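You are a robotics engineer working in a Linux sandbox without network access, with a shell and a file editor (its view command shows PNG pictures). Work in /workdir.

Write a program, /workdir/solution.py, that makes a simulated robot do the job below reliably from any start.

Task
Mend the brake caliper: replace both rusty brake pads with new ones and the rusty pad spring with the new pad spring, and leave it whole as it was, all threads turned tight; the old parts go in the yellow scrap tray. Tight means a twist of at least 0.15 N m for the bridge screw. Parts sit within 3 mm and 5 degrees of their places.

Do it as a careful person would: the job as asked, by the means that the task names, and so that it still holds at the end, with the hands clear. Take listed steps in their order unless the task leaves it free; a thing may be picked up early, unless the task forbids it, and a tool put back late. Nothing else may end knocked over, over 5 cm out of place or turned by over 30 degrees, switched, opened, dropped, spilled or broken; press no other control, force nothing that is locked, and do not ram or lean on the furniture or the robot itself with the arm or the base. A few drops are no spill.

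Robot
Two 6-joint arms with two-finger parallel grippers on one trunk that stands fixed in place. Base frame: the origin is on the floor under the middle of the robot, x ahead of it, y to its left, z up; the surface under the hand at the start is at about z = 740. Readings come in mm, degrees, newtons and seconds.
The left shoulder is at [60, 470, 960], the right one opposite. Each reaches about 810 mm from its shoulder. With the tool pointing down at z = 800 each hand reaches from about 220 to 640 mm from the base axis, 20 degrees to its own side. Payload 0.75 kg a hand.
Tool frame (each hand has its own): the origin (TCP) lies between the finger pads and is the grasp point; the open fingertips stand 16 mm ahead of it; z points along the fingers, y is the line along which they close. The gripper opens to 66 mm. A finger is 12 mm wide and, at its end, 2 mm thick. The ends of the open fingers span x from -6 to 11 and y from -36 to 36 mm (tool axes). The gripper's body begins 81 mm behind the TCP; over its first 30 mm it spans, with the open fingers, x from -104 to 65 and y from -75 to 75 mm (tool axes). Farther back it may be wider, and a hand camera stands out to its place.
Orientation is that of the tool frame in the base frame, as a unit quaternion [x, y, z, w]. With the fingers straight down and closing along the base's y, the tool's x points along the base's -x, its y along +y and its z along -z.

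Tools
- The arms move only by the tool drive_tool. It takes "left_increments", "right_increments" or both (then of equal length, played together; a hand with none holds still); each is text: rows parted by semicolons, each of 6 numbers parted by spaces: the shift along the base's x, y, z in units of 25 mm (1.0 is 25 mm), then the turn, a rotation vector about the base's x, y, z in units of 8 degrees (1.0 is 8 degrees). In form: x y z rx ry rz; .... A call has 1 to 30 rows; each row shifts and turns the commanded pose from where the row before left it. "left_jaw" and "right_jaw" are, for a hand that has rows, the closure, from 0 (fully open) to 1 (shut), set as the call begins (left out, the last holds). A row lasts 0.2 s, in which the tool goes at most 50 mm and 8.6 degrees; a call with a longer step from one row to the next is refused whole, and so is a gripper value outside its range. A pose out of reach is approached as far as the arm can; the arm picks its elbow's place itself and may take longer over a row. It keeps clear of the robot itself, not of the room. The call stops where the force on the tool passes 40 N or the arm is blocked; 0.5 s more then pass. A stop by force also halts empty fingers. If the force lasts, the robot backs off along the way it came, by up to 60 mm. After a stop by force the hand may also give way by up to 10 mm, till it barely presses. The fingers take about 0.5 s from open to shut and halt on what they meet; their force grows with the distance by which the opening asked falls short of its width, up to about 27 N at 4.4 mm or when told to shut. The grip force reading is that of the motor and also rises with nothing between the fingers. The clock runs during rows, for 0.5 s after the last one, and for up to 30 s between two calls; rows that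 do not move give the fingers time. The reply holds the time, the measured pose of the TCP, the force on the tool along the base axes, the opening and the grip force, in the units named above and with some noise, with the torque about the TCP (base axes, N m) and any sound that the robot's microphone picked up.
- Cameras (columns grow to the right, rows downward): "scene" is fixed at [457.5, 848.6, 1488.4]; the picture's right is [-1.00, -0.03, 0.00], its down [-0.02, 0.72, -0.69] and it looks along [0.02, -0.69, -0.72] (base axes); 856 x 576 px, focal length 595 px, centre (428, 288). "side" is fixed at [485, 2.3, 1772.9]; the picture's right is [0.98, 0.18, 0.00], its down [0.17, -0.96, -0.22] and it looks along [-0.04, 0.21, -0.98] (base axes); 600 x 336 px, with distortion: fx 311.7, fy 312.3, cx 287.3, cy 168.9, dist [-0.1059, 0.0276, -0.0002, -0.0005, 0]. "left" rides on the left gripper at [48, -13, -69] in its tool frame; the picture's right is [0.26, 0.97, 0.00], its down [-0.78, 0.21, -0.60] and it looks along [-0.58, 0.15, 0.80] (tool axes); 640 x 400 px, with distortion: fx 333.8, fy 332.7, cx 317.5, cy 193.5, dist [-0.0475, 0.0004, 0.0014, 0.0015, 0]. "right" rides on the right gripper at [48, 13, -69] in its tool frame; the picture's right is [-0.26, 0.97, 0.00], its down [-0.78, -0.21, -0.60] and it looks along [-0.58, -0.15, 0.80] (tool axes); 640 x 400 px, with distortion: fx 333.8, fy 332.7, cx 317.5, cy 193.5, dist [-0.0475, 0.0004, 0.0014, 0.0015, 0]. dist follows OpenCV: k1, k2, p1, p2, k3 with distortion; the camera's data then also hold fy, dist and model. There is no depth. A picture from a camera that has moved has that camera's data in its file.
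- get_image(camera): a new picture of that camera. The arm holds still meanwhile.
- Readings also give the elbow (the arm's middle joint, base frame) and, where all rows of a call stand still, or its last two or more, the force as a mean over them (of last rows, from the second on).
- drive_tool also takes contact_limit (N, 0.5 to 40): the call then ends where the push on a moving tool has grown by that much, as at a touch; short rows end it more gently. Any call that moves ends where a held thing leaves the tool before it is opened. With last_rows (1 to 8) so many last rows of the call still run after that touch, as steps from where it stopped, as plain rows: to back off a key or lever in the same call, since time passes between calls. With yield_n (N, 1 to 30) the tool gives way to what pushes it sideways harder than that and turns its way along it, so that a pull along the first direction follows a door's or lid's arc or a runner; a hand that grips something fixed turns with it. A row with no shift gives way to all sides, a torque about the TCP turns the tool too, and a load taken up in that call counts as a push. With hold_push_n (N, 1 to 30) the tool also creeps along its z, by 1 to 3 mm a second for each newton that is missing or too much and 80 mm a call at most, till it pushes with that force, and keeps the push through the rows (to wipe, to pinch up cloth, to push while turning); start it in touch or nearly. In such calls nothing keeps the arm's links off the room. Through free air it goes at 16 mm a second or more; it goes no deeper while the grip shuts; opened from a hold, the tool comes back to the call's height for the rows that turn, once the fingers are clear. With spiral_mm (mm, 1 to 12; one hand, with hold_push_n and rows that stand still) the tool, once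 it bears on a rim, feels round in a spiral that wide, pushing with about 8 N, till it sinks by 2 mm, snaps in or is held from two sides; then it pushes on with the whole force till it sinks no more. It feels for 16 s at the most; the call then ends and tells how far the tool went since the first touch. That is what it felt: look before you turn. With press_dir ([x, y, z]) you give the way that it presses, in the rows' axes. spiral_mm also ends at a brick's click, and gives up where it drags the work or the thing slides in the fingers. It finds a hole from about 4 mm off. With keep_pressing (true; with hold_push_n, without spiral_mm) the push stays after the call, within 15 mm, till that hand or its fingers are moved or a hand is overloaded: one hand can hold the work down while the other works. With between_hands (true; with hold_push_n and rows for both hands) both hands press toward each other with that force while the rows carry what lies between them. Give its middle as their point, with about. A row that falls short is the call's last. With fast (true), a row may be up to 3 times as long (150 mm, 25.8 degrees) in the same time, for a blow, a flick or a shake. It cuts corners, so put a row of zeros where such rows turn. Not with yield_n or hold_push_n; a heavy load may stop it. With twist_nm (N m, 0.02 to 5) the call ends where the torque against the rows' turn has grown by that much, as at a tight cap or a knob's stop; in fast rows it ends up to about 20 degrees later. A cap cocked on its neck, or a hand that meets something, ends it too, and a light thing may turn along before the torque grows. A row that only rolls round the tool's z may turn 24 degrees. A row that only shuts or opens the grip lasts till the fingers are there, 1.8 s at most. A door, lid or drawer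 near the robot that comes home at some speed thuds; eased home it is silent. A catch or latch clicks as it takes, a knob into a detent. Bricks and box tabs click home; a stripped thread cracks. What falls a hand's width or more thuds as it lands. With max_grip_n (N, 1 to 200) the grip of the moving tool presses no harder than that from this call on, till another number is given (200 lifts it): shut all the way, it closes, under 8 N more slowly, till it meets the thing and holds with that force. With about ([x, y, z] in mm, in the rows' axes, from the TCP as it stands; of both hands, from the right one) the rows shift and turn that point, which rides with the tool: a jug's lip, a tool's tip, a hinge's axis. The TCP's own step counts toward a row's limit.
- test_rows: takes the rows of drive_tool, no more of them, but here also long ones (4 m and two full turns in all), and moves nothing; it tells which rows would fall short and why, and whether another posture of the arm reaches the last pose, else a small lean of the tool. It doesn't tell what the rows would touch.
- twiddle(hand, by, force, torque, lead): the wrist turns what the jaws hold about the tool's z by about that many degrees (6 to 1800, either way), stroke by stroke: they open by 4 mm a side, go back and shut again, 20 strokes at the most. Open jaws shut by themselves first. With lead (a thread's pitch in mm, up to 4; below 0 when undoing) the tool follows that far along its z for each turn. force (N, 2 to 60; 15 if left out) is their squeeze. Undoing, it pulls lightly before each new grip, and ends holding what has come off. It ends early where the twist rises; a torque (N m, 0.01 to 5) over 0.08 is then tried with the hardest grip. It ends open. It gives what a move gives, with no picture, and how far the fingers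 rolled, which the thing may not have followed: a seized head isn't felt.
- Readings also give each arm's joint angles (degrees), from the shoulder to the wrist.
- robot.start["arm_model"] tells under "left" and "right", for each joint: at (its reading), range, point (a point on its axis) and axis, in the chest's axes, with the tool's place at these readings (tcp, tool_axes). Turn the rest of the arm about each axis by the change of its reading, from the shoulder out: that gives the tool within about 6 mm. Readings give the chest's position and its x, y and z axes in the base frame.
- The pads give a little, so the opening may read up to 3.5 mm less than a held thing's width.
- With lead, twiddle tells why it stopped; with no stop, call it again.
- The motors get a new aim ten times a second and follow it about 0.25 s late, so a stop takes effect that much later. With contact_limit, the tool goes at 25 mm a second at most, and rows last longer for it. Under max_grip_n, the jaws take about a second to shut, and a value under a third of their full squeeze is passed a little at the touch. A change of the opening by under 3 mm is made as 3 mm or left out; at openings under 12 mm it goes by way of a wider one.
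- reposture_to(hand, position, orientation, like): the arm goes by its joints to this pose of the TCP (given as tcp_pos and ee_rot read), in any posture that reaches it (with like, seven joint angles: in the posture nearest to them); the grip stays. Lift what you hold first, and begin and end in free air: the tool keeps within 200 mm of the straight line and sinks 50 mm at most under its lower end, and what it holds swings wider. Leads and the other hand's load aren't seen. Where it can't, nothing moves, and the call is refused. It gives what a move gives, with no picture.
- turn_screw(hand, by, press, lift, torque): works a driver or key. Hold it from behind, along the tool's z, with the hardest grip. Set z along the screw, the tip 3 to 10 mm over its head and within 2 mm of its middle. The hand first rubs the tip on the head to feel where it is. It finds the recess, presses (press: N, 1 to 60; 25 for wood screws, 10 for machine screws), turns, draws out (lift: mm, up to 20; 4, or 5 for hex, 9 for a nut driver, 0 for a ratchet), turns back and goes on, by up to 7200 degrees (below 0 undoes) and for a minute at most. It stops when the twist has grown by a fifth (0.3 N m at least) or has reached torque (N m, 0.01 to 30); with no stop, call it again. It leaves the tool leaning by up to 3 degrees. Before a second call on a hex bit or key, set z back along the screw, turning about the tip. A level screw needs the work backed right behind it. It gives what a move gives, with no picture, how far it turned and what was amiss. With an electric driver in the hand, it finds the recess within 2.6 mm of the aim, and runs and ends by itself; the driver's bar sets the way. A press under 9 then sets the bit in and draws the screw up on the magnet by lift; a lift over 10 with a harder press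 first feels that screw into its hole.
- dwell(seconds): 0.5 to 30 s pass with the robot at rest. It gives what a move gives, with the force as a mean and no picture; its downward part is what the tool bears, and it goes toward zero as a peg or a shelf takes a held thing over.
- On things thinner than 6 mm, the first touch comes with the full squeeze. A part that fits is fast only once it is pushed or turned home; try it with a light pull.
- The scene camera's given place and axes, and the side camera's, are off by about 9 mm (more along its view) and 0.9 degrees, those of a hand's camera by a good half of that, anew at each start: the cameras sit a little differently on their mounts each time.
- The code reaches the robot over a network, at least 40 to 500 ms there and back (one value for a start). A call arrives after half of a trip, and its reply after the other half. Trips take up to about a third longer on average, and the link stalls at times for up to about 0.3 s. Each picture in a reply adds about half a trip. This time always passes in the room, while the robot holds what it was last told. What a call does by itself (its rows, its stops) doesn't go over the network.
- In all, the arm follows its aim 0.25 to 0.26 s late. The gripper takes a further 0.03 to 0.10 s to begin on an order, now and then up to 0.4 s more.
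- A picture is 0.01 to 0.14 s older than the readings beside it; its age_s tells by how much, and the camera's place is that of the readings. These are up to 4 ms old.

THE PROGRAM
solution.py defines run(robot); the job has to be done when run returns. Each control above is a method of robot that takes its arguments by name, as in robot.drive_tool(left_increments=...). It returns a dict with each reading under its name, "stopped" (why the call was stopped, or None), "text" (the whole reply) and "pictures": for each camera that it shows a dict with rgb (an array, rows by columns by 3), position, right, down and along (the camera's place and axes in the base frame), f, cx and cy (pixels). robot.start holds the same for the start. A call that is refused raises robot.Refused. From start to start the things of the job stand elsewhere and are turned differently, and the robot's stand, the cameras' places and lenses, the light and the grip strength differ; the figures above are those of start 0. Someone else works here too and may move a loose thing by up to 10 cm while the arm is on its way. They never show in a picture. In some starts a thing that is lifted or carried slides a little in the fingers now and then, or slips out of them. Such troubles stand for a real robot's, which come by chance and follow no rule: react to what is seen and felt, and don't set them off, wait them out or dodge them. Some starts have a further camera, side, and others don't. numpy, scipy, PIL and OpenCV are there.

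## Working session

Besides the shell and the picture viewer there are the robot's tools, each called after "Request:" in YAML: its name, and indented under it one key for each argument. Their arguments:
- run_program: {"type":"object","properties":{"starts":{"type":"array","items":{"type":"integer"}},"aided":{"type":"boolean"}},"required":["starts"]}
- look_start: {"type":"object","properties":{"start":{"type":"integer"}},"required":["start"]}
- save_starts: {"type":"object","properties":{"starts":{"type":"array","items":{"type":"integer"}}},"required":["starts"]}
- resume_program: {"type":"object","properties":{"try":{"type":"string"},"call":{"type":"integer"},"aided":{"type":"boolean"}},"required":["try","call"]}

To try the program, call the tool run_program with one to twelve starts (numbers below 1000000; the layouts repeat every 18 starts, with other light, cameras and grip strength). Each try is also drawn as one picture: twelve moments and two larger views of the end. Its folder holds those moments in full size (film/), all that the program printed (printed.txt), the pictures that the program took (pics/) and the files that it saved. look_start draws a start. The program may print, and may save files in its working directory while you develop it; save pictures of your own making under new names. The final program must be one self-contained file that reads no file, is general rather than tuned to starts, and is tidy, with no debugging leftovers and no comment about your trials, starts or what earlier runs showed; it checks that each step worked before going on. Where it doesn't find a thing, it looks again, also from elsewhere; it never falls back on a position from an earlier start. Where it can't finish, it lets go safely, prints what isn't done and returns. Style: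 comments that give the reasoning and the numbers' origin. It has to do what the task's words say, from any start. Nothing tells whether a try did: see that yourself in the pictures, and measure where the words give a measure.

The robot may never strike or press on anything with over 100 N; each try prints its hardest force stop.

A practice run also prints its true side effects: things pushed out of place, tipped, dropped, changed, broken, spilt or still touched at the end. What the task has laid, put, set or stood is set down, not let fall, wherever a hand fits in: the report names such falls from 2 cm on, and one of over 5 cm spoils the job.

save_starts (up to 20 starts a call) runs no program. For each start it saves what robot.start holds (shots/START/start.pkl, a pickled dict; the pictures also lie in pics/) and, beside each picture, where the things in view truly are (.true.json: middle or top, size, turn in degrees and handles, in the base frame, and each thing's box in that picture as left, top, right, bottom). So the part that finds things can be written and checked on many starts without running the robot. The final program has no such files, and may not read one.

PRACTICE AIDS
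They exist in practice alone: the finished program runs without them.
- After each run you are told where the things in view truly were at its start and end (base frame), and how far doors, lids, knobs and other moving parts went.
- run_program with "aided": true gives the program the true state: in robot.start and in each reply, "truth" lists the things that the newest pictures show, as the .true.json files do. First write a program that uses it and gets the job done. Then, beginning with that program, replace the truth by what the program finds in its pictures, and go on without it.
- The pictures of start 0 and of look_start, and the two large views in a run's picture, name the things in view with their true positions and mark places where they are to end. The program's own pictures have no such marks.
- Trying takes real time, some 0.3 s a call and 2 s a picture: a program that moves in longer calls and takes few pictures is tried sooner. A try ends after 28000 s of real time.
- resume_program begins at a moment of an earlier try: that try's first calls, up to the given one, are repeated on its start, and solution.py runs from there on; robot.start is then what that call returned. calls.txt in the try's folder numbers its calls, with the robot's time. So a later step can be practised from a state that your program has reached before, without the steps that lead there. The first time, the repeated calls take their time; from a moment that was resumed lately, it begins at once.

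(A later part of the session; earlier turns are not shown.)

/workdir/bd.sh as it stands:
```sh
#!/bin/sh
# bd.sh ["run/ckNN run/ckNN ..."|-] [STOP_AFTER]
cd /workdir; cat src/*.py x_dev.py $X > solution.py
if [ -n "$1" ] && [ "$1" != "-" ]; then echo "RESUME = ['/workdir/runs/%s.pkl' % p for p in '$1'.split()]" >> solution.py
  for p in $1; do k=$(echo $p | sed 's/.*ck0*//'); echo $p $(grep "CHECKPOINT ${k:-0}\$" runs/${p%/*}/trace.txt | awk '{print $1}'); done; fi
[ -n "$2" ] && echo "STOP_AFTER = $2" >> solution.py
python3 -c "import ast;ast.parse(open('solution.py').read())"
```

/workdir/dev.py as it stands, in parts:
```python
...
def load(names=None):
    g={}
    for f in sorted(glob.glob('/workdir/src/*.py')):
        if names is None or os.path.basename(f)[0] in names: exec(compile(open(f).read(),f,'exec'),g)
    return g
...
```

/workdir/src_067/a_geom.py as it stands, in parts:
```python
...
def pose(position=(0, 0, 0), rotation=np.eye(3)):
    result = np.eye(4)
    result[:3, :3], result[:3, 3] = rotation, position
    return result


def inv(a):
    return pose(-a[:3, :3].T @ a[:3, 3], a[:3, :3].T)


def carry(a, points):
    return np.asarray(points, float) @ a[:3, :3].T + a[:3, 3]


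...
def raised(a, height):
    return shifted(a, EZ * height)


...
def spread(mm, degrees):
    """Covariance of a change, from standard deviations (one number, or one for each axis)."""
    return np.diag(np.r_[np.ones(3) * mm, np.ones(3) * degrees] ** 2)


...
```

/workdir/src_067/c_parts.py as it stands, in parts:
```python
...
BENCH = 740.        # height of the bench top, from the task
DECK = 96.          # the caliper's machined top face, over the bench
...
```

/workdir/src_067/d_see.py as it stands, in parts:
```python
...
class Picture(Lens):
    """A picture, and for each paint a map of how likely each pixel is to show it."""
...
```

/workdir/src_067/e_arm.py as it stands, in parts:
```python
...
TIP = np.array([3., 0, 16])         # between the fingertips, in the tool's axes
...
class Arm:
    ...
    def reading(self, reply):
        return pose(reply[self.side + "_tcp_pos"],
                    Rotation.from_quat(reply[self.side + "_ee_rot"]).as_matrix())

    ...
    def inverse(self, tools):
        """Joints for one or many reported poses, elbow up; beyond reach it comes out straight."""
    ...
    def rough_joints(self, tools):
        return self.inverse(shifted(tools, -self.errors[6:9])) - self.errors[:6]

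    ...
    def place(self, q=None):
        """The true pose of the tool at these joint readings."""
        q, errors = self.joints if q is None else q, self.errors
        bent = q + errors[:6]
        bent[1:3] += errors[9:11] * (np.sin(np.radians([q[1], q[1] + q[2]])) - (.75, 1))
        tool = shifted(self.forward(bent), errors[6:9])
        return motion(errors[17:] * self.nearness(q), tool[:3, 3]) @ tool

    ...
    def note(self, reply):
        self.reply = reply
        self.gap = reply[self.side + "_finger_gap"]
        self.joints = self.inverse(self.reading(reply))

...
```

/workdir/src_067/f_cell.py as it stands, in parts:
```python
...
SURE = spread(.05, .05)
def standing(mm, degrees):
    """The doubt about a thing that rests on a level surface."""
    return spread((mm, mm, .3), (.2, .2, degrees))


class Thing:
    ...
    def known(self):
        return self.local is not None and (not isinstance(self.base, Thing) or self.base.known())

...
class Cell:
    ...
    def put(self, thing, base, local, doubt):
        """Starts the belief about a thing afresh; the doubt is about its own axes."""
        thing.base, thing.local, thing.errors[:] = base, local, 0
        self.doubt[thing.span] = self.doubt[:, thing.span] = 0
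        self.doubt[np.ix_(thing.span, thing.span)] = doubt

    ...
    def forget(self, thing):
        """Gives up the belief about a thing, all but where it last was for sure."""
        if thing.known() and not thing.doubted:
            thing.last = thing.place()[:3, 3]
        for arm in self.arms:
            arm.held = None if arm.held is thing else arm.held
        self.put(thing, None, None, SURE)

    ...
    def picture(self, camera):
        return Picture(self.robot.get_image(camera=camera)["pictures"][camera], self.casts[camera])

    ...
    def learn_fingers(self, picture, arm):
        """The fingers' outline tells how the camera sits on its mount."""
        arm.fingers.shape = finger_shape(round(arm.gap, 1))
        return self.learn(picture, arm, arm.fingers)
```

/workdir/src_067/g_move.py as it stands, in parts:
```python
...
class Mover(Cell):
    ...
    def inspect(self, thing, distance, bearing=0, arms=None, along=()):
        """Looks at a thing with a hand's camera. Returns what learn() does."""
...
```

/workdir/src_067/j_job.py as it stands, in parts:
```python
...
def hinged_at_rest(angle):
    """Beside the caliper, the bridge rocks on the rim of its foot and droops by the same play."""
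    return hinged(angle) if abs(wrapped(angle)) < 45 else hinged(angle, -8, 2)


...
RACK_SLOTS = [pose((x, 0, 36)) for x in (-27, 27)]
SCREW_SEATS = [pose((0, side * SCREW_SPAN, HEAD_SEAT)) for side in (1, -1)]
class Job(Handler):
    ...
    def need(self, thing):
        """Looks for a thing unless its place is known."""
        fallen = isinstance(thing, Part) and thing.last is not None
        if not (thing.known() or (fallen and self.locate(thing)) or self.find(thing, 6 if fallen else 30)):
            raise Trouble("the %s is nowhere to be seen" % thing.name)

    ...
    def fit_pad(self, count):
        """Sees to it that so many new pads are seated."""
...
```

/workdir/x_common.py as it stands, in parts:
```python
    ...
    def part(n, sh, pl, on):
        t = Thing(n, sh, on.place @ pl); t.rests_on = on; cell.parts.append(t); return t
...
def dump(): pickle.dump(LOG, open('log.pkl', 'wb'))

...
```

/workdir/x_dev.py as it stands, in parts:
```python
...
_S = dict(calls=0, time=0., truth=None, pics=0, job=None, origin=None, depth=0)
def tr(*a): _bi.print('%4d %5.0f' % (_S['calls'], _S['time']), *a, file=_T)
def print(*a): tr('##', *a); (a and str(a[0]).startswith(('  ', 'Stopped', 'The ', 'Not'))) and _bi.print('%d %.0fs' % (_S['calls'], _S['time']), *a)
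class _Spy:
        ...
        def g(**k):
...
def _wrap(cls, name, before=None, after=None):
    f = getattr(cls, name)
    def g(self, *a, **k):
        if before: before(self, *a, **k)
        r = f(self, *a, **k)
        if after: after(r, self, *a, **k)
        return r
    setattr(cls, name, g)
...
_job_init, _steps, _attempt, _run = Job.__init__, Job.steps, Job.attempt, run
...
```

View /workdir/runs/072_start198/film.png

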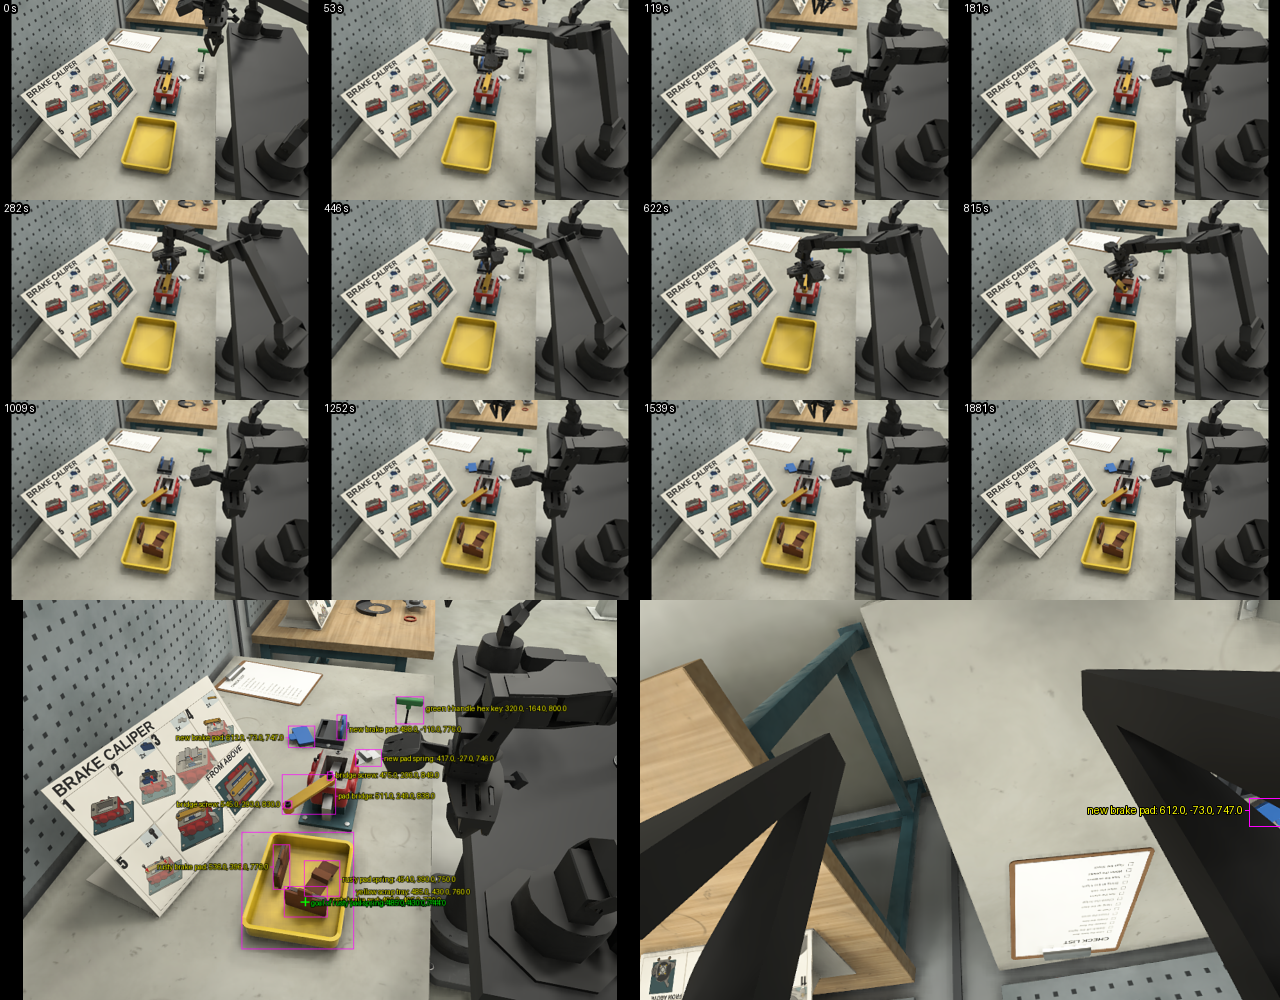

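```bash
cd /workdir && cat src/h_*.py | sed -n 1,436p; python3 - <<'E'
import cv2,numpy as np
ns='580 582 586 588 590 601 606 616 620 622 624 637'.split()
def c(n):
    a=cv2.imread(f'runs/072_start198/pics/{n}_right.png'); cv2.putText(a,n,(5,25),0,.9,(0,255,255),2); return cv2.resize(a,(480,300))
im=[c(n) for n in ns]
cv2.imwrite('v/f198.png',np.vstack([np.hstack(im[i:i+3]) for i in range(0,12,3)]))
E
```

```text
# ---------------------------------------------------------------------------------------------
# Picking parts up and setting them down.
# ---------------------------------------------------------------------------------------------

# The tool's pose in the part's axes, the opening it reads, the opening to come with, an added
# cost if the grip is a makeshift, and how much of the hand's usual margin it gives up.
Grip = namedtuple("Grip", "pose width opening extra slack", defaults=[0])


def pinches(point, axis, width, play, extra=0., slant=0):
    """Grips from above that close along an axis at a point of a part, at every lean about it.

    A fingertip that leans, or slants to the other one's side, reaches lower with one corner, so
    it grips higher."""
    grips = []
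    for closing in (axis, -axis):
        for lean in range(-45, 46, 5):
            along = turn(closing * lean) @ -EZ
            axes = turn(np.cross(axis, EZ) * slant) @ np.array([np.cross(closing, along), closing, along]).T
            tips = np.add(point, EZ * (4 * abs(axes[2, 0]) + .4 * (width + play) * abs(axes[2, 1])))
            grips.append(Grip(pose(tips - axes @ TIP, axes), width, width + play, extra))
    return grips


def all_round(points, axis, width, play, extra, depths=(5, 3, 1.5, 0, -1), step=10):
    """Grips along an axis that come from any side; the farther past a point they reach, the better."""
    grips = []
    for along in turn(np.outer(range(0, 360, step), axis)) @ np.roll(axis, 1):
        for closing in (axis, -axis):
            axes = np.array([np.cross(closing, along), closing, along]).T
            grips += [Grip(pose(point + depth * along - axes @ TIP, axes), width, width + play,
                           extra + (depths[0] - depth) / 3) for point in points for depth in depths]
    return grips


def askew(grips, up):
    """The grips that come from above; square ones also turned about the vertical and slanted to one side."""
    varied = []
    for grip in (each for each in grips if each.pose[:3, 2] @ up < -.5):
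        tips, side = carry(grip.pose, TIP), np.cross(up, grip.pose[:3, 1])
        varied += [grip] if abs(grip.pose[:3, 1]).max() < .999 else [
            Grip(shifted(turned(turned(grip.pose, side * slant, tips), up * skew, tips),
                         up * .4 * grip.opening * np.radians(abs(slant))),
                 grip.width, grip.opening + abs(skew) / 5, grip.extra + 1 + abs(skew) / 10 + abs(slant) / 4)
            for skew in (0, -20, 20) for slant in (0, -12, 12)]
    return varied


def squared(tool):
    """A tool's pose in a part's axes once the fingers have shut and turned the part square to them."""
    closing = tool[:3, 1]
    axis = np.sign(closing) * (abs(closing) == abs(closing).max())
    return turned(tool, np.degrees(np.arcsin(np.cross(closing, axis))), carry(tool, TIP))


def blindness(place, grips):
    """A cost for grips that lean so far to the camera's side that it sees a part only edge-on."""
    low = -np.array([place[2, :3] @ grip.pose[:3, 0] for grip in grips])
    return np.where(low < .73, 10 * (low - .5).clip(0), np.inf)


def stance(shape, rotation):
    """The shape on the bench in this attitude."""
    return pose((0, 0, BENCH - (shape.corners @ rotation[2]).min()), rotation)


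class Part(Thing):
    """A thing to be carried. `draw` is how far it has to rise to be out of the caliper.

    `makeshifts` are grips good enough to fetch it out of a corner or to set it up after a fall.
    `tilts` are turns in which it may be put down if upright cannot be done, with their cost."""

    def __init__(self, name, shape, paint, period, draw, grips, makeshifts, tilts=()):
        self.stances = [(stance(shape, rotation), cost) for rotation, cost in ((np.eye(3), 0), *tilts)]
        super().__init__(name, shape, paint, resting(self.stances[0][0][2, 3] - BENCH, period))
        self.grips, self.makeshifts, self.draw = grips, makeshifts, draw
        self.flats = [rest for rest, _ in self.stances if max(abs(rest[2, :3])) > .999]     # the stable ones
        self.surface = np.vstack([shape.spots[::2], shape.skin(800)[0]])
        self.misses = []        # poses of the tool in which the fingers did not get hold of it
        self.niches = []        # bases, and poses in them, that hold it closely
        self.dropped = False    # whether it has been lifted and not set down since

    def admits(self, grip):
        """Whether the open hand gets to a grip without touching the part itself."""
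        hand, points = hand_shape(round(grip.opening)), carry(inv(grip.pose), self.surface)
        return all(hand.clearance(points + EZ * back).min() > 1 for back in (0, 12, 30))

    def drawbacks(self, grips):
        """A cost for grips that hide the part where it lies, or are much like one that has failed there."""
        tools = self.place() @ np.array([grip.pose for grip in grips])
        return blindness(self.place(), grips) + sum(
            3 * ((norm((tools - miss)[:, :3, 3], axis=1) < 10) & (abs(tools[:, :3, 1] @ miss[:3, 1]) > .96)
                 & (tools[:, :3, 2] @ miss[:3, 2] > .96)) for miss in self.misses)


def held_doubt(local, mm, degrees, twist=.4):
    """The doubt about a held part: between flat fingers it can slide and swing, but hardly twist."""
    to_part = np.kron(np.eye(2), local[:3, :3].T) @ lever(local[:3, 3] - TIP)
    return to_part @ spread((mm, .25, mm), (twist, degrees, twist)) @ to_part.T


class Handler(Mover):
    RELAY = 5.      # what setting a part down on the way and gripping it anew counts, in strain

    def strains(self, grips, places, lift):
        """For each arm, place and grip: the worst strain of coming, gripping and lifting."""
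        tools = places[:, None] @ np.array([grip.pose for grip in grips])
        worst = [np.max([arm.strain(tools), arm.strain(raised(tools, lift)), arm.strain(backed(tools, 40))], axis=0)
                 for arm in self.arms]
        return np.array(worst) + [grip.extra for grip in grips]

    def clear(self, part, place, grip, others=None, berth=0.):
        """Whether there is room for the hand to come and to shut; a makeshift grip does with half the margin."""
        others = self.scenery(without=self.riders(part)) if others is None else others
        margin = (3.5 if grip.extra else 7) - grip.slack
        return all(self.room(backed(place @ grip.pose, back), gap, others, margin, berth) > 0
                   for back, gap in ((0, grip.opening), (40, grip.opening), (20, grip.opening), (0, grip.width)))

    def clear_of_bench(self, part, rest, grip, drop=.5):
        return self.clear(part, shifted(rest, (450, 0, drop)), grip, [])

    def taking(self, part, grips):
        """For each arm and grip, the cost of taking the part from where it is."""
        here = part.place()
        costs = self.strains(grips, here[None], self.lift_of(part)) + part.drawbacks(grips)
        costs[..., [not (np.isfinite(costs[..., g]).any() and self.clear(part, here, grip))
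                    for g, grip in enumerate(grips)]] = np.inf
        return costs

    def any_grips(self, part, grips=None):
        """Whatever grips work where the part lies, the best one from each side."""
        grips, here, chosen = grips or [*part.grips, *part.makeshifts], part.place(), {}
        costs = self.strains(grips, here[None], self.lift_of(part)).min(0)[0] + part.drawbacks(grips)
        for grip in (grips[g] for g in np.argsort(costs)[:np.isfinite(costs).sum()]):
            side = tuple(grip.pose[:3, :3].round(1).ravel())
            if side not in chosen and len(chosen) < 60 and part.admits(grip) and self.clear(part, here, grip):
                chosen[side] = grip
        return list(chosen.values())

    def righting_grips(self, part, rest):
        """For a part lying on the bench: a few grips by which it can be set up, leaning least."""
        grips, ups = part.makeshifts, [up for up, _ in part.stances if up[2, 2] > .1]
        drops = -(np.array([rest, *ups])[:, None] @ np.array([grip.pose for grip in grips]))[..., 2, 2]
        leans = np.degrees(np.arccos(drops.clip(-1, 1)))
        costs = ((leans[0] ** 2 + leans[1:] ** 2) / 500 + [grip.extra for grip in grips] + blindness(rest, grips)
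                 + np.where((leans[0] < 55) & (leans[1:] < 65), 0, np.inf))
        chosen = {}
        for u, g in zip(*np.unravel_index(np.argsort(costs, axis=None)[:np.isfinite(costs).sum()], costs.shape)):
            side, grip = tuple(grips[g].pose[:3, :3].round(1).ravel()), grips[g]
            if len(chosen) < 4 and side not in chosen and all(
                    self.clear_of_bench(part, each, grip) for each in (rest, ups[u])) and part.admits(grip):
                chosen[side] = grip
        return list(chosen.values())

    def bench_places(self, part, rest=None):
        """Poses on bare bench that leave 20 mm free all round the part, upright unless told.

        Farther out than x = 570 the arms aim badly."""
        rest = part.rests[0] if rest is None else rest
        xs, ys = np.arange(240, 700, 5.), np.arange(-540, 540, 5.)
        ground = lattice(xs, ys, [BENCH]).reshape(-1, 3)
        others = self.scenery(without=self.riders(part))
        free = np.min([self.gaps(ground + EZ * height, others) - height for height in (2, 14)], axis=0) > -.1
        for snag in self.snags:
            free &= norm((ground - snag)[:, :2], axis=1) > 50
        places = np.array([pose((x, y, 0), rot_z(yaw)) for x in range(320, 571, 25)
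                           for y in range(-450, 451, 25) for yaw in range(0, 360, 20)]) @ rest
        points = places[:, :2, :3] @ part.shape.spots[::10].T + places[:, :2, 3:]
        cells = np.int32((points[:, 0] - xs[0]) / 5), np.int32((points[:, 1] - ys[0]) / 5)
        for usable in (free & self.bare(ground), free):
            margin = 5 * cv2.distanceTransform(np.uint8(usable).reshape(len(xs), -1), cv2.DIST_L2, 3)
            fitting = margin[cells].min(1) > 20
            if fitting.sum() > 100:
                break
        return places[fitting]

    def plan(self, part, places, lift, care=1., extra=0.):
        """The cost of bringing a part to one of these places, and the arm and grip to begin with.

        The last item is None, or a pose on the bench where the part has to be gripped anew."""
        here, grips, rest = part.place(), part.grips, None
        if here[2, 2] < .9 and places[:, 2, 2].min() < .9:     # it lies on its side, and may stay so
            grips, rest = self.any_grips(part) or grips, max(part.flats, key=lambda flat: flat[2, :3] @ here[2, :3])
        take = self.taking(part, grips)
        leave = care * self.strains(grips, places, lift) + np.reshape(extra, (-1, 1))
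        direct, index = cheapest(take + leave, lambda a, p, g: self.clear(part, places[p], grips[g]))
        best = (direct, self.arms[index[0]], grips[index[2]], None) if index else (np.inf, None, None, None)
        if direct > self.RELAY + 1 and np.isfinite(take).any():
            finish = np.array([[cheapest(row[:, g], lambda p: self.clear(part, places[p], grip), 4)[0]
                                for g, grip in enumerate(grips)] for row in leave])
            spots = self.bench_places(part, rest)
            between = self.strains(grips, spots, 25) / 2
            legs = take + between, between + finish[:, None]
            way = norm(spots[:, :3, 3] - here[:3, 3], axis=1) + norm(spots[:, :3, 3] - places[0, :3, 3], axis=1)
            totals = sum(leg.min((0, 2)) for leg in legs) + way / 600 + self.RELAY

            # These totals leave out whether the hand has room, so they only bound the cost from below.
            for s in np.argsort(totals)[:80]:
                if totals[s] >= best[0] - .3:
                    break
                (first, index), (second, _) = (
                    cheapest(leg[:, s], lambda a, g: self.clear(part, spots[s], grips[g]), 12) for leg in legs)
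                total = first + second + way[s] / 600 + self.RELAY
                if total < best[0]:
                    best = total, self.arms[index[0]], grips[index[1]], spots[s]
        return best

    def plan_aside(self, part, grips, take, drop=.5):
        """The arm, grip and place by which a part best gets onto the bench near the caliper.

        A part that cannot be set upright yet is laid where a next grip can do that."""
        best = np.inf, None, None, None
        for rest, cost in part.stances:
            costs = take + [cost if self.clear_of_bench(part, rest, grip, drop) else np.inf for grip in grips]
            if costs.min() >= best[0]:
                continue
            places = self.bench_places(part, rest)
            extra = sum(norm(places[:, :3, 3] - thing.place()[:3, 3], axis=1) for thing in (part, self.caliper)) / 200
            onward = self.righting_grips(part, rest) if rest[2, 2] < .1 else None
            if onward == []:
                continue
            if onward:
                strains = self.strains(onward, places, 65).min(0)
                extra += strains.min(1) / 2

            @lru_cache(maxsize=None)
            def goes_on(p, berth):
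                return not onward or self.clear(part, raised(places[p], .5), onward[strains[p].argmin()], berth=berth)

            costs = costs + self.strains(grips, places, 25) / 2 + extra[:, None]
            # A tilted part gives way as it lands, and then the hand sinks up to 16 mm lower than planned.
            for berth, risk in ((16, 0), (6, 4)):
                total, index = cheapest(costs + risk, lambda a, p, g: goes_on(p, berth / 2) and self.clear(
                    part, raised(places[p], drop), grips[g], berth=berth), 2000)
                if index:
                    break
            if total < best[0]:
                best = total, self.arms[index[0]], grips[index[2]], places[index[1]]
        if np.isinf(best[0]):
            raise Trouble("no hand can put the %s on the bench" % part.name)
        return best[1:]

    def best_place(self, arm, places, lift, extra=0.):
        """Of these places, the one that suits the grip the hand has; the last 3 mm the part may drop."""
        part = arm.held
        costs = self.strains([arm.grip], places, lift)[self.arms.index(arm), :, 0] + extra
        _, index = cheapest(costs, lambda p: self.clear(part, raised(places[p], 3), arm.grip))
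        if index is None:
            raise Trouble("the %s cannot be put in its place from this grip" % part.name)
        return places[index]

    def put_aside(self, arm):
        """Sets the held part on the bench. If it has to be left tilted, it topples and is looked for anew."""
        part, take = arm.held, np.array([[[0 if each is arm else np.inf]] for each in self.arms])
        try:
            _, _, place = self.plan_aside(part, [arm.grip], take, 5)
        except Trouble:
            # It has swung too far in the fingers, so it is put down as it hangs from an upright hand.
            rest = stance(part.shape, DOWN @ arm.grip.pose[:3, :3].T)
            places = self.bench_places(part, raised(rest, max(0, BENCH - carry(rest @ arm.grip.pose, TIP)[2])))
            place = self.best_place(arm, places, 25, norm(places[:, :3, 3] - part.place()[:3, 3], axis=1) / 200)
        self.set_down(arm, None, place)
        if max(abs(place[2, :3])) < .999:
            self.forget(part)

    def bring_out(self, part):
        """Fetches a part out of a corner, or sets it up after a fall."""
        grips = self.any_grips(part)
        varied = [] if grips else askew([*part.grips, *part.makeshifts], part.place()[2, :3])
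        # In a tight corner the hand gives up its margin, and at last brushes past: the arm yields to 1 N.
        for slack in (0, 3.5, 6.5):
            grips = grips or self.any_grips(part, [grip._replace(slack=slack) for grip in varied])
        if not grips:
            raise Lost(part, "lies where no hand gets at it")
        take = self.taking(part, grips)
        try:
            arm, grip, _ = self.plan_aside(part, grips, take)
        except Trouble:
            a, _, g = np.unravel_index(take.argmin(), take.shape)
            arm, grip = self.arms[a], grips[g]
        self.pick(arm, part, grip)
        self.put_aside(arm)

    def lift_of(self, part):
        """How far a part has to rise to be free: the rack's slots are 16 mm deep, and a part that
        lies on its side may swing down."""
        return (part.draw if part.base is self.caliper else 30) + 35 * min(1, 1 - part.place()[2, 2])

    def sees(self, arm, part, ends=0.):
        """Corrects the belief from where the hand is now. Returns whether the part shows there."""
        picture = self.snap(arm)
        if part.base:
            self.learn(picture, arm, part.base)
        return self.learn(picture, arm, part, count=20, ends=ends)

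    def grasp(self, arm, part, grip):
        """Brings the fingers to a part, looking on the way, and shuts them on it."""
        def tool(back=0):
            return backed(part.place() @ grip.pose, back)

        def check():
            # Someone may have moved it meanwhile, unless it is in the caliper.
            if not self.sees(arm, part) and part.base is not self.caliper:
                raise Lost(part, "is not where it was")

        self.use(arm)
        arm.open_to(grip.opening)
        if arm.joints_for(tool(90)) is not None:
            self.travel(arm, tool(90))
            self.sees(arm, part)
        self.travel(arm, tool(40))
        check()
        for _ in range(3):
            if not arm.approach(tool(16), 6, 1.2, 2):
                part.misses.append(tool())
                arm.glide(tool(50))
                raise Lost(part, "is not as free as it seemed")
            check()
            arm.approach(tool(), 3, 1.5, 1, tries=2)
            if norm(arm.miss(tool())[:3]) < 3.5:    # else a finger has come down on top of something
                break
        arm.shut()
        if not -2.2 < arm.gap - grip.width < (.6 * (grip.opening - grip.width) if grip.extra else 3):
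            part.misses.append(tool())
            arm.open_to(grip.opening)
            arm.glide(backed(arm.place(), 40))
            raise Lost(part, "was not between the fingers")
        # Shutting centres the part and squares it to the fingers; in their plane it stays put.
        slid = change_between(inv(grip.pose), part.on(arm), TIP) * (1, 0, 1, 0, 1, 0)
        local, crooked = motion(slid, TIP) @ inv(squared(grip.pose)), grip.extra > 0
        self.put(part, arm, local, held_doubt(local, 1, 1.2 + 3 * crooked, .4 + 3 * crooked))
        arm.held, arm.grip = part, grip._replace(pose=inv(local), extra=1, slack=0)
        part.doubted, part.dropped = False, True

    def pick(self, arm, part, grip):
        lift, base = self.lift_of(part), part.base
        self.grasp(arm, part, grip)
        gripped, local = arm.place(), part.on(base) if base else part.place()
        # A pad may cant and wedge in its slot; lifting in stages keeps the pull under about 20 N.
        for height in np.linspace(0, lift, int(lift / 40) + 2)[1:]:
            stopped = arm.glide(raised(gripped, height), 4) or arm.miss(raised(gripped, height))[2] > 20
            if stopped:
                break
        else:
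            arm.settle(raised(gripped, lift), 4, 4, tries=3)
        if stopped or arm.miss(raised(gripped, lift))[2] > 6:
            part.misses.append(gripped)
            arm.lower(gripped)
            self.release(arm, base, local, spread(1.5, 2))
            raise Stuck("the %s does not come free" % part.name)
        self.check_hold(arm)

    def check_hold(self, arm, over=None):
        """Makes sure the part is still held, and sees how it sits now; it creeps in any grip."""
        part = arm.held
        if arm.gap < arm.grip.width / 2:
            raise Lost(part, "slipped out of the fingers")
        picture = self.snap(arm)
        if over:
            self.learn(picture, arm, over)
        self.widen(part, held_doubt(part.on(arm), 1, 1, .2))
        if not self.learn(picture, arm, part, count=15, share=.7):
            self.refit(picture, arm)
        arm.grip = arm.grip._replace(pose=inv(part.on(arm)))
        return picture

    def refit(self, picture, arm):
        """Finds the held part after it has slid, or swung about the line between the fingertips."""
        part, tool = arm.held, arm.place()
        others, trials, least = self.scenery(arm, self.riders(part)), [], 20
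        axes, was = np.kron(np.eye(2), tool[:3, :3]), part.on(arm)
        for swing, slide, twist in ((0, 3.5, .5), (0, 12, .5), *((angle, 3.5, 5) for angle in range(-90, 91, 15))):
            result = fit(picture, arm.camera(), [(part.shape, tool @ turned(was, EY * swing, TIP))], others,
                         axes @ spread((slide, .5, 3.5), (twist, 7, twist)) @ axes.T, carry(tool, TIP), search=True)
            if result.good(least, .6, .3):
                trials.append((result.share - 5 / result.count - abs(swing) / 900, twist,
                               inv(tool) @ result.step @ tool @ turned(was, EY * swing, TIP)))
                if result.good(40, .8):
                    break
            if twist < 1:   # steel mirrors what is near it, so a poor fit alone does not prove a swing
                least = max(least, .8 * result.count)
        if trials:
            _, twist, local = max(trials, key=lambda trial: trial[0])
            self.put(part, arm, local, held_doubt(local, 1, 1.5, min(twist, 1.5)))
            self.learn(picture, arm, part, count=15)

    def carrying(self, arm, place):
        """The tool's pose that brings the held part to a place."""
        return place @ inv(arm.held.on(arm))

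    def release(self, arm, base, local, doubt):
        part, arm.held = arm.held, None
        part.dropped = False
        self.put(part, base, local, doubt)
        arm.follow([arm.joints])    # takes the push off, lest the hand jump as it opens
        arm.open_to(arm.grip.opening)
        arm.glide(backed(arm.place(), 20), 4)
        arm.glide(backed(arm.place(), 20), 6)

    def bring_over(self, arm, place, height):
        """Carries the held part to a height over a place, or by as much higher as it may swing down."""
        part, tool = arm.held, self.carrying(arm, raised(place, height))
        droop = carry(raised(place, height), part.shape.corners)[:, 2].min() - carry(tool, swung(arm, tool))[:, 2].min()
        higher = raised(tool, max(droop, 0))
        self.travel(arm, tool if arm.joints_for(higher) is None else higher)

    def set_down(self, arm, base, local):
        """Stands the held part on the bench or on a base, feeling for the surface."""
        def place():
            return base.place() @ local if base else local

        def tool(height):
            return self.carrying(arm, raised(place(), height))

        grip = arm.grip
        self.bring_over(arm, place(), 25)
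        self.check_hold(arm, base)
        if angle_between(grip.pose[:3, 2], arm.grip.pose[:3, 2]) > 8:
            self.best_place(arm, place()[None], 25)     # it has swung; is there still room for the hand?
        wary = len(self.snags) < 4
        if arm.approach(tool(10), 4, 3, 2.5, tries=3) or not wary:
            for depth in (4, 8, 12, 16):
                arm.glide(tool(-depth), 2.5, touching=True)
                if -arm.miss(tool(-depth))[2] > 3.5:
                    break
        stacks = base is not None and abs(local[2, 2]) < .1     # a flat pad may rest on other scrap
        if wary and -arm.miss(tool(0))[2] > (20 if stacks else 7):
            self.snags.append(place()[:3, 3])
            arm.rise(40)
            raise Trouble("the %s met something above its place" % arm.held.name)
        reached = level(arm.held.on(base) if base else arm.held.place(), [local])
        self.release(arm, base, reached, upright_doubt(reached, 2, 2))
```

View /workdir/v/f198.png

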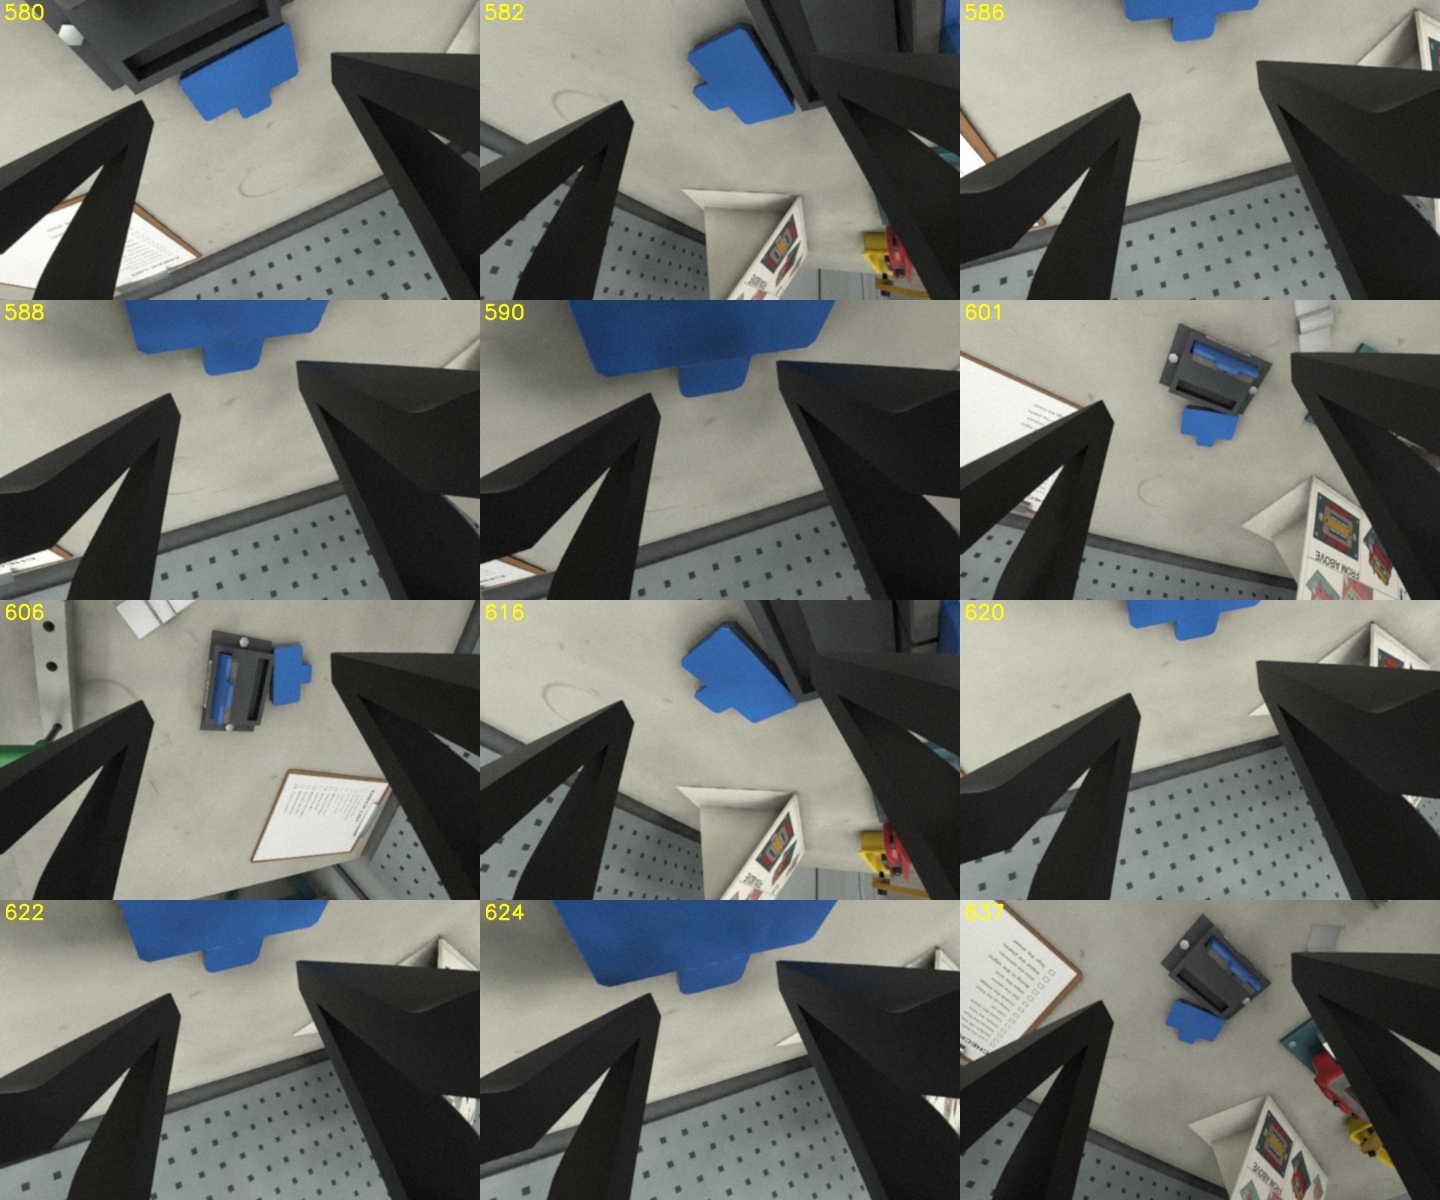

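```bash
cd /workdir && awk '$1>=480 && $1<=570 {printf "%s %s %s | ", $1,$2,substr($4,1,5)}' runs/072_start198/calls.txt; echo; ls runs/072_start198/pics/*.png | xargs -n1 basename | sed 's/.png//' | sort -n | awk -F_ '$1>500 && $1<600' | tr '\n' ' '; python3 - <<'E'
import json,glob
for n in '560 565 569 573 578 580 582 586 588 590 601'.split():
    for f in glob.glob(f'/workdir/runs/072_start198/pics/{n}_*.json'):
        d=json.load(open(f)); print(n,{k:d[k] for k in d if k in('position','along','time_s','time')})
E
grep -n "def pad_shape" -A22 src/*.py | cut -d- -f3- | head -40
```

```text
480 1038.8 drive | 481 1039.7 repos | 482 1044.7 drive | 483 1046.2 drive | 484 1046.4 get_i | 485 1051.2 drive | 486 1052.0 repos | 487 1053.1 drive | 488 1053.3 get_i | 489 1060.4 drive | 490 1064.3 drive | 491 1065.1 repos | 492 1066.2 drive | 493 1066.3 get_i | 494 1076.5 drive | 495 1078.1 drive | 496 1078.3 get_i | 497 1082.2 drive | 498 1082.4 get_i | 499 1090.1 repos | 500 1091.4 drive | 501 1094.9 drive | 502 1095.0 get_i | 503 1096.8 drive | 504 1097.0 get_i | 505 1098.7 drive | 506 1098.8 get_i | 507 1100.9 drive | 508 1101.8 drive | 509 1102.6 drive | 510 1104.4 drive | 511 1105.7 drive | 512 1106.6 repos | 513 1108.3 drive | 514 1112.4 drive | 515 1116.7 drive | 516 1117.6 repos | 517 1118.8 drive | 518 1119.0 get_i | 519 1124.3 drive | 520 1125.3 drive | 521 1125.5 get_i | 522 1132.6 drive | 523 1135.1 drive | 524 1136.0 repos | 525 1137.0 drive | 526 1137.2 get_i | 527 1146.4 drive | 528 1146.5 get_i | 529 1150.5 drive | 530 1150.7 get_i | 531 1153.8 repos | 532 1155.0 drive | 533 1158.0 drive | 534 1158.2 get_i | 535 1160.1 drive | 536 1160.2 get_i | 537 1161.9 drive | 538 1162.1 get_i | 539 1164.2 drive | 540 1165.0 drive | 541 1165.9 drive | 542 1167.6 drive | 543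 1168.8 drive | 544 1170.7 drive | 545 1171.6 repos | 546 1175.9 drive | 547 1179.6 drive | 548 1180.9 drive | 549 1181.0 get_i | 550 1188.3 drive | 551 1189.2 repos | 552 1190.3 drive | 553 1190.4 get_i | 554 1197.6 drive | 555 1200.5 drive | 556 1201.3 repos | 557 1202.4 drive | 558 1202.6 get_i | 559 1212.3 drive | 560 1213.4 drive | 561 1213.6 get_i | 562 1217.5 drive | 563 1217.7 get_i | 564 1222.8 repos | 565 1224.1 drive | 566 1227.4 drive | 567 1227.6 get_i | 568 1229.7 drive | 569 1229.8 get_i | 570 1231.5 drive | 
501_left 504_left 517_right 520_right 523_right 529_right 534_right 538_right 544_right 547_right 549_right 553_right 555_right 557_right 569_right 573_right 578_right 580_right 582_right 586_right 588_right 590_right 569 {'position': [340.1, -111.9, 1053.2], 'along': [0.7116, -0.0813, -0.6978]}
573 {'position': [478.7, -47.7, 1106.8], 'along': [0.0506, -0.2939, -0.9545]}
578 {'position': [482.3, -287.9, 1055.0], 'along': [0.2247, 0.6843, -0.6938]}
580 {'position': [465.0, -104.0, 894.8], 'along': [0.818, -0.0305, -0.5745]}
582 {'position': [515.9, -206.6, 885.3], 'along': [0.5418, 0.6722, -0.5047]}
586 {'position': [521.3, -148.1, 884.2], 'along': [0.8552, 0.2957, -0.4255]}
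588 {'position': [538.2, -130.1, 839.7], 'along': [0.8539, 0.2922, -0.4307]}
590 {'position': [546.5, -122.0, 819.5], 'along': [0.8539, 0.2875, -0.4338]}
601 {'position': [404.8, -174.4, 1075.6], 'along': [0.5794, 0.2146, -0.7863]}
src/c_parts.py:122:def pad_shape(plate):
    """Origin in the middle of its 14 x 82 x 64 box; the lining faces +x, the tab is on top."""
    return Shape([Solid(across(slab(41, 22.9, 4.2, (-7, -2.3), (0, -9.1), 4)), plate),
                  Solid(across(slab(13.9, 15.9, 4.5, (-7, -2.3), (0, 15.9), 4)), plate),
                  Solid(across(slab(38.5, 22, 4, (-2.3, 6.8), (0, -9), 4)), DIM, .15)])


def bridge_shape():
    """Origin between its feet, level with their soles; lengthwise along y."""
    bar = np.vstack([slab(13.05, 69.2, 13, (9, 15), count=7), slab(12, 68.2, 12, (8, 16), count=7)])
    return Shape([Solid(bar, YELLOW),
                  *(Solid(disc(11.9, (0, 8.5), (0, y)), YELLOW) for y in (-SCREW_SPAN, SCREW_SPAN))])


def screw_shape():
    """Origin under the head, 13 wide and 8 high; the M8 shank reaches 25 down from there."""
    return Shape([Solid(np.vstack([disc(6.5, (0, 7.5)), disc(5.9, [8.1])]), DARK),
                  Solid(disc(3.5, (-25, 0), count=4), DARK, .5)])


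def spring_shape(paint):
    """Origin under its middle. A bent sheet: two flat wings along y and a hump between them."""
    solids = [Solid(box((-19, 19), (-8.2, 8.2), (11.8, 12.6)), paint)]
```

Request:
save_starts:
  starts: [198,202]

```text
shots/198: start.pkl, pics/000_scene.true.json, pics/000_right.true.json, pics/000_left.true.json, pics/000_side.true.json
shots/202: start.pkl, pics/000_scene.true.json, pics/000_right.true.json, pics/000_left.true.json, pics/000_side.true.json
```

```bash
cd /workdir && cat > x_198.py <<'E'

LIMIT = 2600
def _t(name): return [(t['centre'], t['yaw'], t['tilt']) for t in _S['truth'] or [] if t['name'] == name]
def _b_shut(self):
    job = _S['job']; pad = job.new_pads[1]
    if pad.known() and not self.held:
        job.picture(self.side); T = inv(pad.place()) @ self.place()
        _bi.print('  before shut: tips in pad', carry(T, TIP), 'z', T[:3, 2], 'y', T[:3, 1], 'tipz %.1f' % carry(self.place(), TIP)[2], 'pad', pad.place()[:3, 3], pad.place()[2, :3], _t('new brake pad')[-1:], 'F', self.reply[self.side + '_wrist_force'])
_wrap(Arm, 'shut', _b_shut, lambda r, self: (_S['job'].picture(self.side), _bi.print('  shut %.1f p%d' % (self.gap, _S['pics']), _t('new brake pad')[-1:])))
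_wrap(Handler, 'grasp', lambda self, arm, part, g: _bi.print('grasp', arm.side, g.width, g.opening, '%.1f' % g.extra, g.slack, 'tips', carry(g.pose, TIP), 'z', g.pose[:3, 2], 'q', arm.rough_joints(part.place() @ g.pose).round()))
def run(robot):
    spy = _Spy(robot); r = robot.dwell(seconds=.5)
    spy.start = _pk.load(open('/workdir/shots/198/start.pkl', 'rb')); _S['origin'] = np.array([475, 150, 740.])
    self = Job(spy)
    try:
        for arm in self.arms:
            self.learn_fingers(Picture(spy.start["pictures"][arm.side]), arm)
            q = arm.inverse(arm.reading(r)); arm.joints = arm.aim = q; arm.note(r)
        self.busy = self.arms[1]
        self.put(self.caliper, None, pose((475, 150, self.caliper.rests[0][2, 3])), standing(10, 3))
        self.put(self.rack, None, pose((525, -110, self.rack.rests[0][2, 3])), standing(10, 3))
        self.put(self.tray, None, pose((485, 430, self.tray.rests[0][2, 3])), standing(10, 3))
        self.put(self.bridge, self.caliper, hinged_at_rest(141), spread(3, 4))
        self.put(self.hinge, self.caliper, raised(SCREW_SEATS[0], 5), SURE)
        self.put(self.far_screw, self.bridge, raised(SCREW_SEATS[1], -DECK), SURE)
        self.put(self.new_pads[0], self.rack, RACK_SLOTS[0], SURE)
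        for arm in self.arms[::-1]:
            for distance, bearing in ((300, 0), (230, -70), (200, 70), (180, 140), (180, -130))[:5 if arm.side == 'right' else 2]:
                self.inspect(self.caliper, distance, bearing, [arm], [self.bridge])
        self.inspect(self.rack, 220, 0); self.inspect(self.rack, 200, 60)
        self.need(self.new_spring); self.floor = BENCH
        pad = self.new_pads[1]; self.put(pad, None, pose((590, -100, 760)), SURE); self.forget(pad)
        def step():
            _S['n'] = _S.get('n', 0) + 1
            if _S['n'] > 4: raise RuntimeError('enough')
            self.fit_pad(1)
        _attempt(self, step)
    except Exception: e = _tb.format_exc(); tr(e); _bi.print(e[-300:])
    _pk.dump(dict(spy.start), open('start.pkl', 'wb'))
    _pk.dump(dict(fits=_fits, pics=_pics, drv=_drv, wit=_wit), open('fits.pkl', 'wb'))
E
X=x_198.py ./bd.sh -
```

```text
(no output)
```

Request:
resume_program:
  try: "072_start198"
  call: 517
  aided: true

```text
start 198: the program ran to its end; ended at 1511 s after 187 calls; force stops 0; side effects: none; picture: runs/074_start198/film.png
truly, at the start (base frame, mm): new brake pad middle [498.0, -110.0, 776.0], turned -90.0 degrees; new brake pad middle [552.0, -110.0, 776.0], turned -90.0 degrees; new pad spring middle [417.0, -27.0, 746.0], turned 41.0 degrees; pad bridge middle [475.0, 150.0, 844.0], turned -90.0 degrees; bridge screw middle [475.0, 206.0, 843.0], turned -90.0 degrees; bridge screw middle [475.0, 94.0, 843.0], turned -90.0 degrees; rusty brake pad middle [456.0, 150.0, 816.0], turned -90.0 degrees; rusty brake pad middle [494.0, 150.0, 816.0], turned 90.0 degrees; rusty pad spring middle [475.0, 150.0, 836.0], turned -90.0 degrees; scrap top [485.0, 430.0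, 744.0], turned -88.0 degrees; green t-handle hex key middle [320.0, -164.0, 800.0], turned -180.0 degrees; yellow scrap tray middle [485.0, 430.0, 760.0], turned -88.0 degrees
truly, at the end (base frame, mm): new brake pad middle [498.0, -110.0, 776.0], turned -90.0 degrees; new brake pad middle [613.0, -71.0, 747.0], turned -57.0 degrees; new pad spring middle [417.0, -27.0, 746.0], turned 41.0 degrees; pad bridge middle [511.0, 249.0, 838.0], turned 51.0 degrees; bridge screw middle [475.0, 206.0, 849.0], turned -26.0 degrees; bridge screw middle [545.0, 293.0, 830.0], turned -130.0 degrees; rusty brake pad middle [536.0, 396.0, 776.0], turned -88.0 degrees; rusty brake pad middle [469.0, 465.0, 776.0], turned 172.0 degrees; rusty pad spring middle [454.0, 390.0, 750.0], turned -108.0 degrees; scrap top [485.0, 430.0, 744.0], turned -88.0 degrees; green t-handle hex key middle [320.0, -164.0, 800.0], turned -180.0 degrees; clipboard middle [795.0, -380.0, 749.0], turned -98.0 degrees; yellow scrap tray middle [485.0, 430.0, 760.0], turned -88.0 degrees; caliper leaflet middle [774.0, 314.0, 873.0], turned -104.0 degrees
grasp right 27.5 43.5 7.7 0 tips [-5.4 -0.  22.5] z [0.8 0.3 0.4] q [33. 73. 39.  7. 36.  8.]
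  before shut: tips in pad [-5.9  0.5 22.1] z [0.8 0.3 0.4] y [-0.2  0.9 -0.3] tipz 752.5 pad [604.5 -92.7 746.6] [-1. -0.  0.] [([607.0, -93.0, 747.0], -88.0, 90)] F [-18.0, -11.2, 5.1]
  shut 0.0 p21 [([608.0, -84.0, 747.0], -73.0, 90)]
73 1293s   the new pad was not between the fingers; trying again
grasp right 27.5 43.5 7.7 0 tips [-5.7  0.  22.9] z [0.8 0.4 0.5] q [ 32.  72.  47.  25.  24. -18.]
  before shut: tips in pad [-6.9  0.6 23.9] z [0.7 0.4 0.5] y [-0.2  0.9 -0.3] tipz 752.9 pad [604.4 -84.  746. ] [-1.  0. -0.] [([606.0, -85.0, 747.0], -77.0, 90)] F [11.0, 5.7, 0.9]
  shut 0.0 p31 [([611.0, -78.0, 747.0], -66.0, 90)]
114 1365s   the new pad was not between the fingers; trying again
grasp right 27.5 43.5 8.2 0 tips [-6.8 -0.  25. ] z [0.7 0.4 0.6] q [ 31.  73.  44.  31.  27. 153.]
  before shut: tips in pad [-6.5 -0.5 23.6] z [0.8 0.4 0.5] y [ 0.2 -0.9  0.3] tipz 752.8 pad [606.3 -79.6 746.3] [-1. -0. -0.] [([609.0, -81.0, 747.0], -71.0, 90)] F [-16.0, -8.8, 5.6]
  shut 0.0 p41 [([613.0, -73.0, 747.0], -61.0, 90)]
150 1439s   the new pad was not between the fingers; trying again
grasp right 27.5 43.5 8.2 0 tips [-6.8 -0.  22. ] z [0.7 0.4 0.6] q [ 30.  76.  36.  33.  34. -34.]
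  before shut: tips in pad [-7.6 -0.3 22.3] z [0.7 0.4 0.5] y [-0.2  0.9 -0.3] tipz 753.6 pad [609.2 -74.7 746. ] [-1. -0. -0.] [([611.0, -76.0, 747.0], -65.0, 90)] F [-19.0, -11.1, 5.4]
  shut 0.0 p51 [([614.0, -68.0, 747.0], -54.0, 90)]
186 1511s   the new pad was not between the fingers; trying again
tion.py", line 2774, in run
    _attempt(self, step)
    ~~~~~~~~^^^^^^^^^^^^
  File "solution.py", line 2176, in attempt
    return step()
  File "solution.py", line 2772, in step
    if _S['n'] > 4: raise RuntimeError('enough')
                    ^^^^^^^^^^^^^^^^^^^^^^^^^^^^
RuntimeError: enough
```

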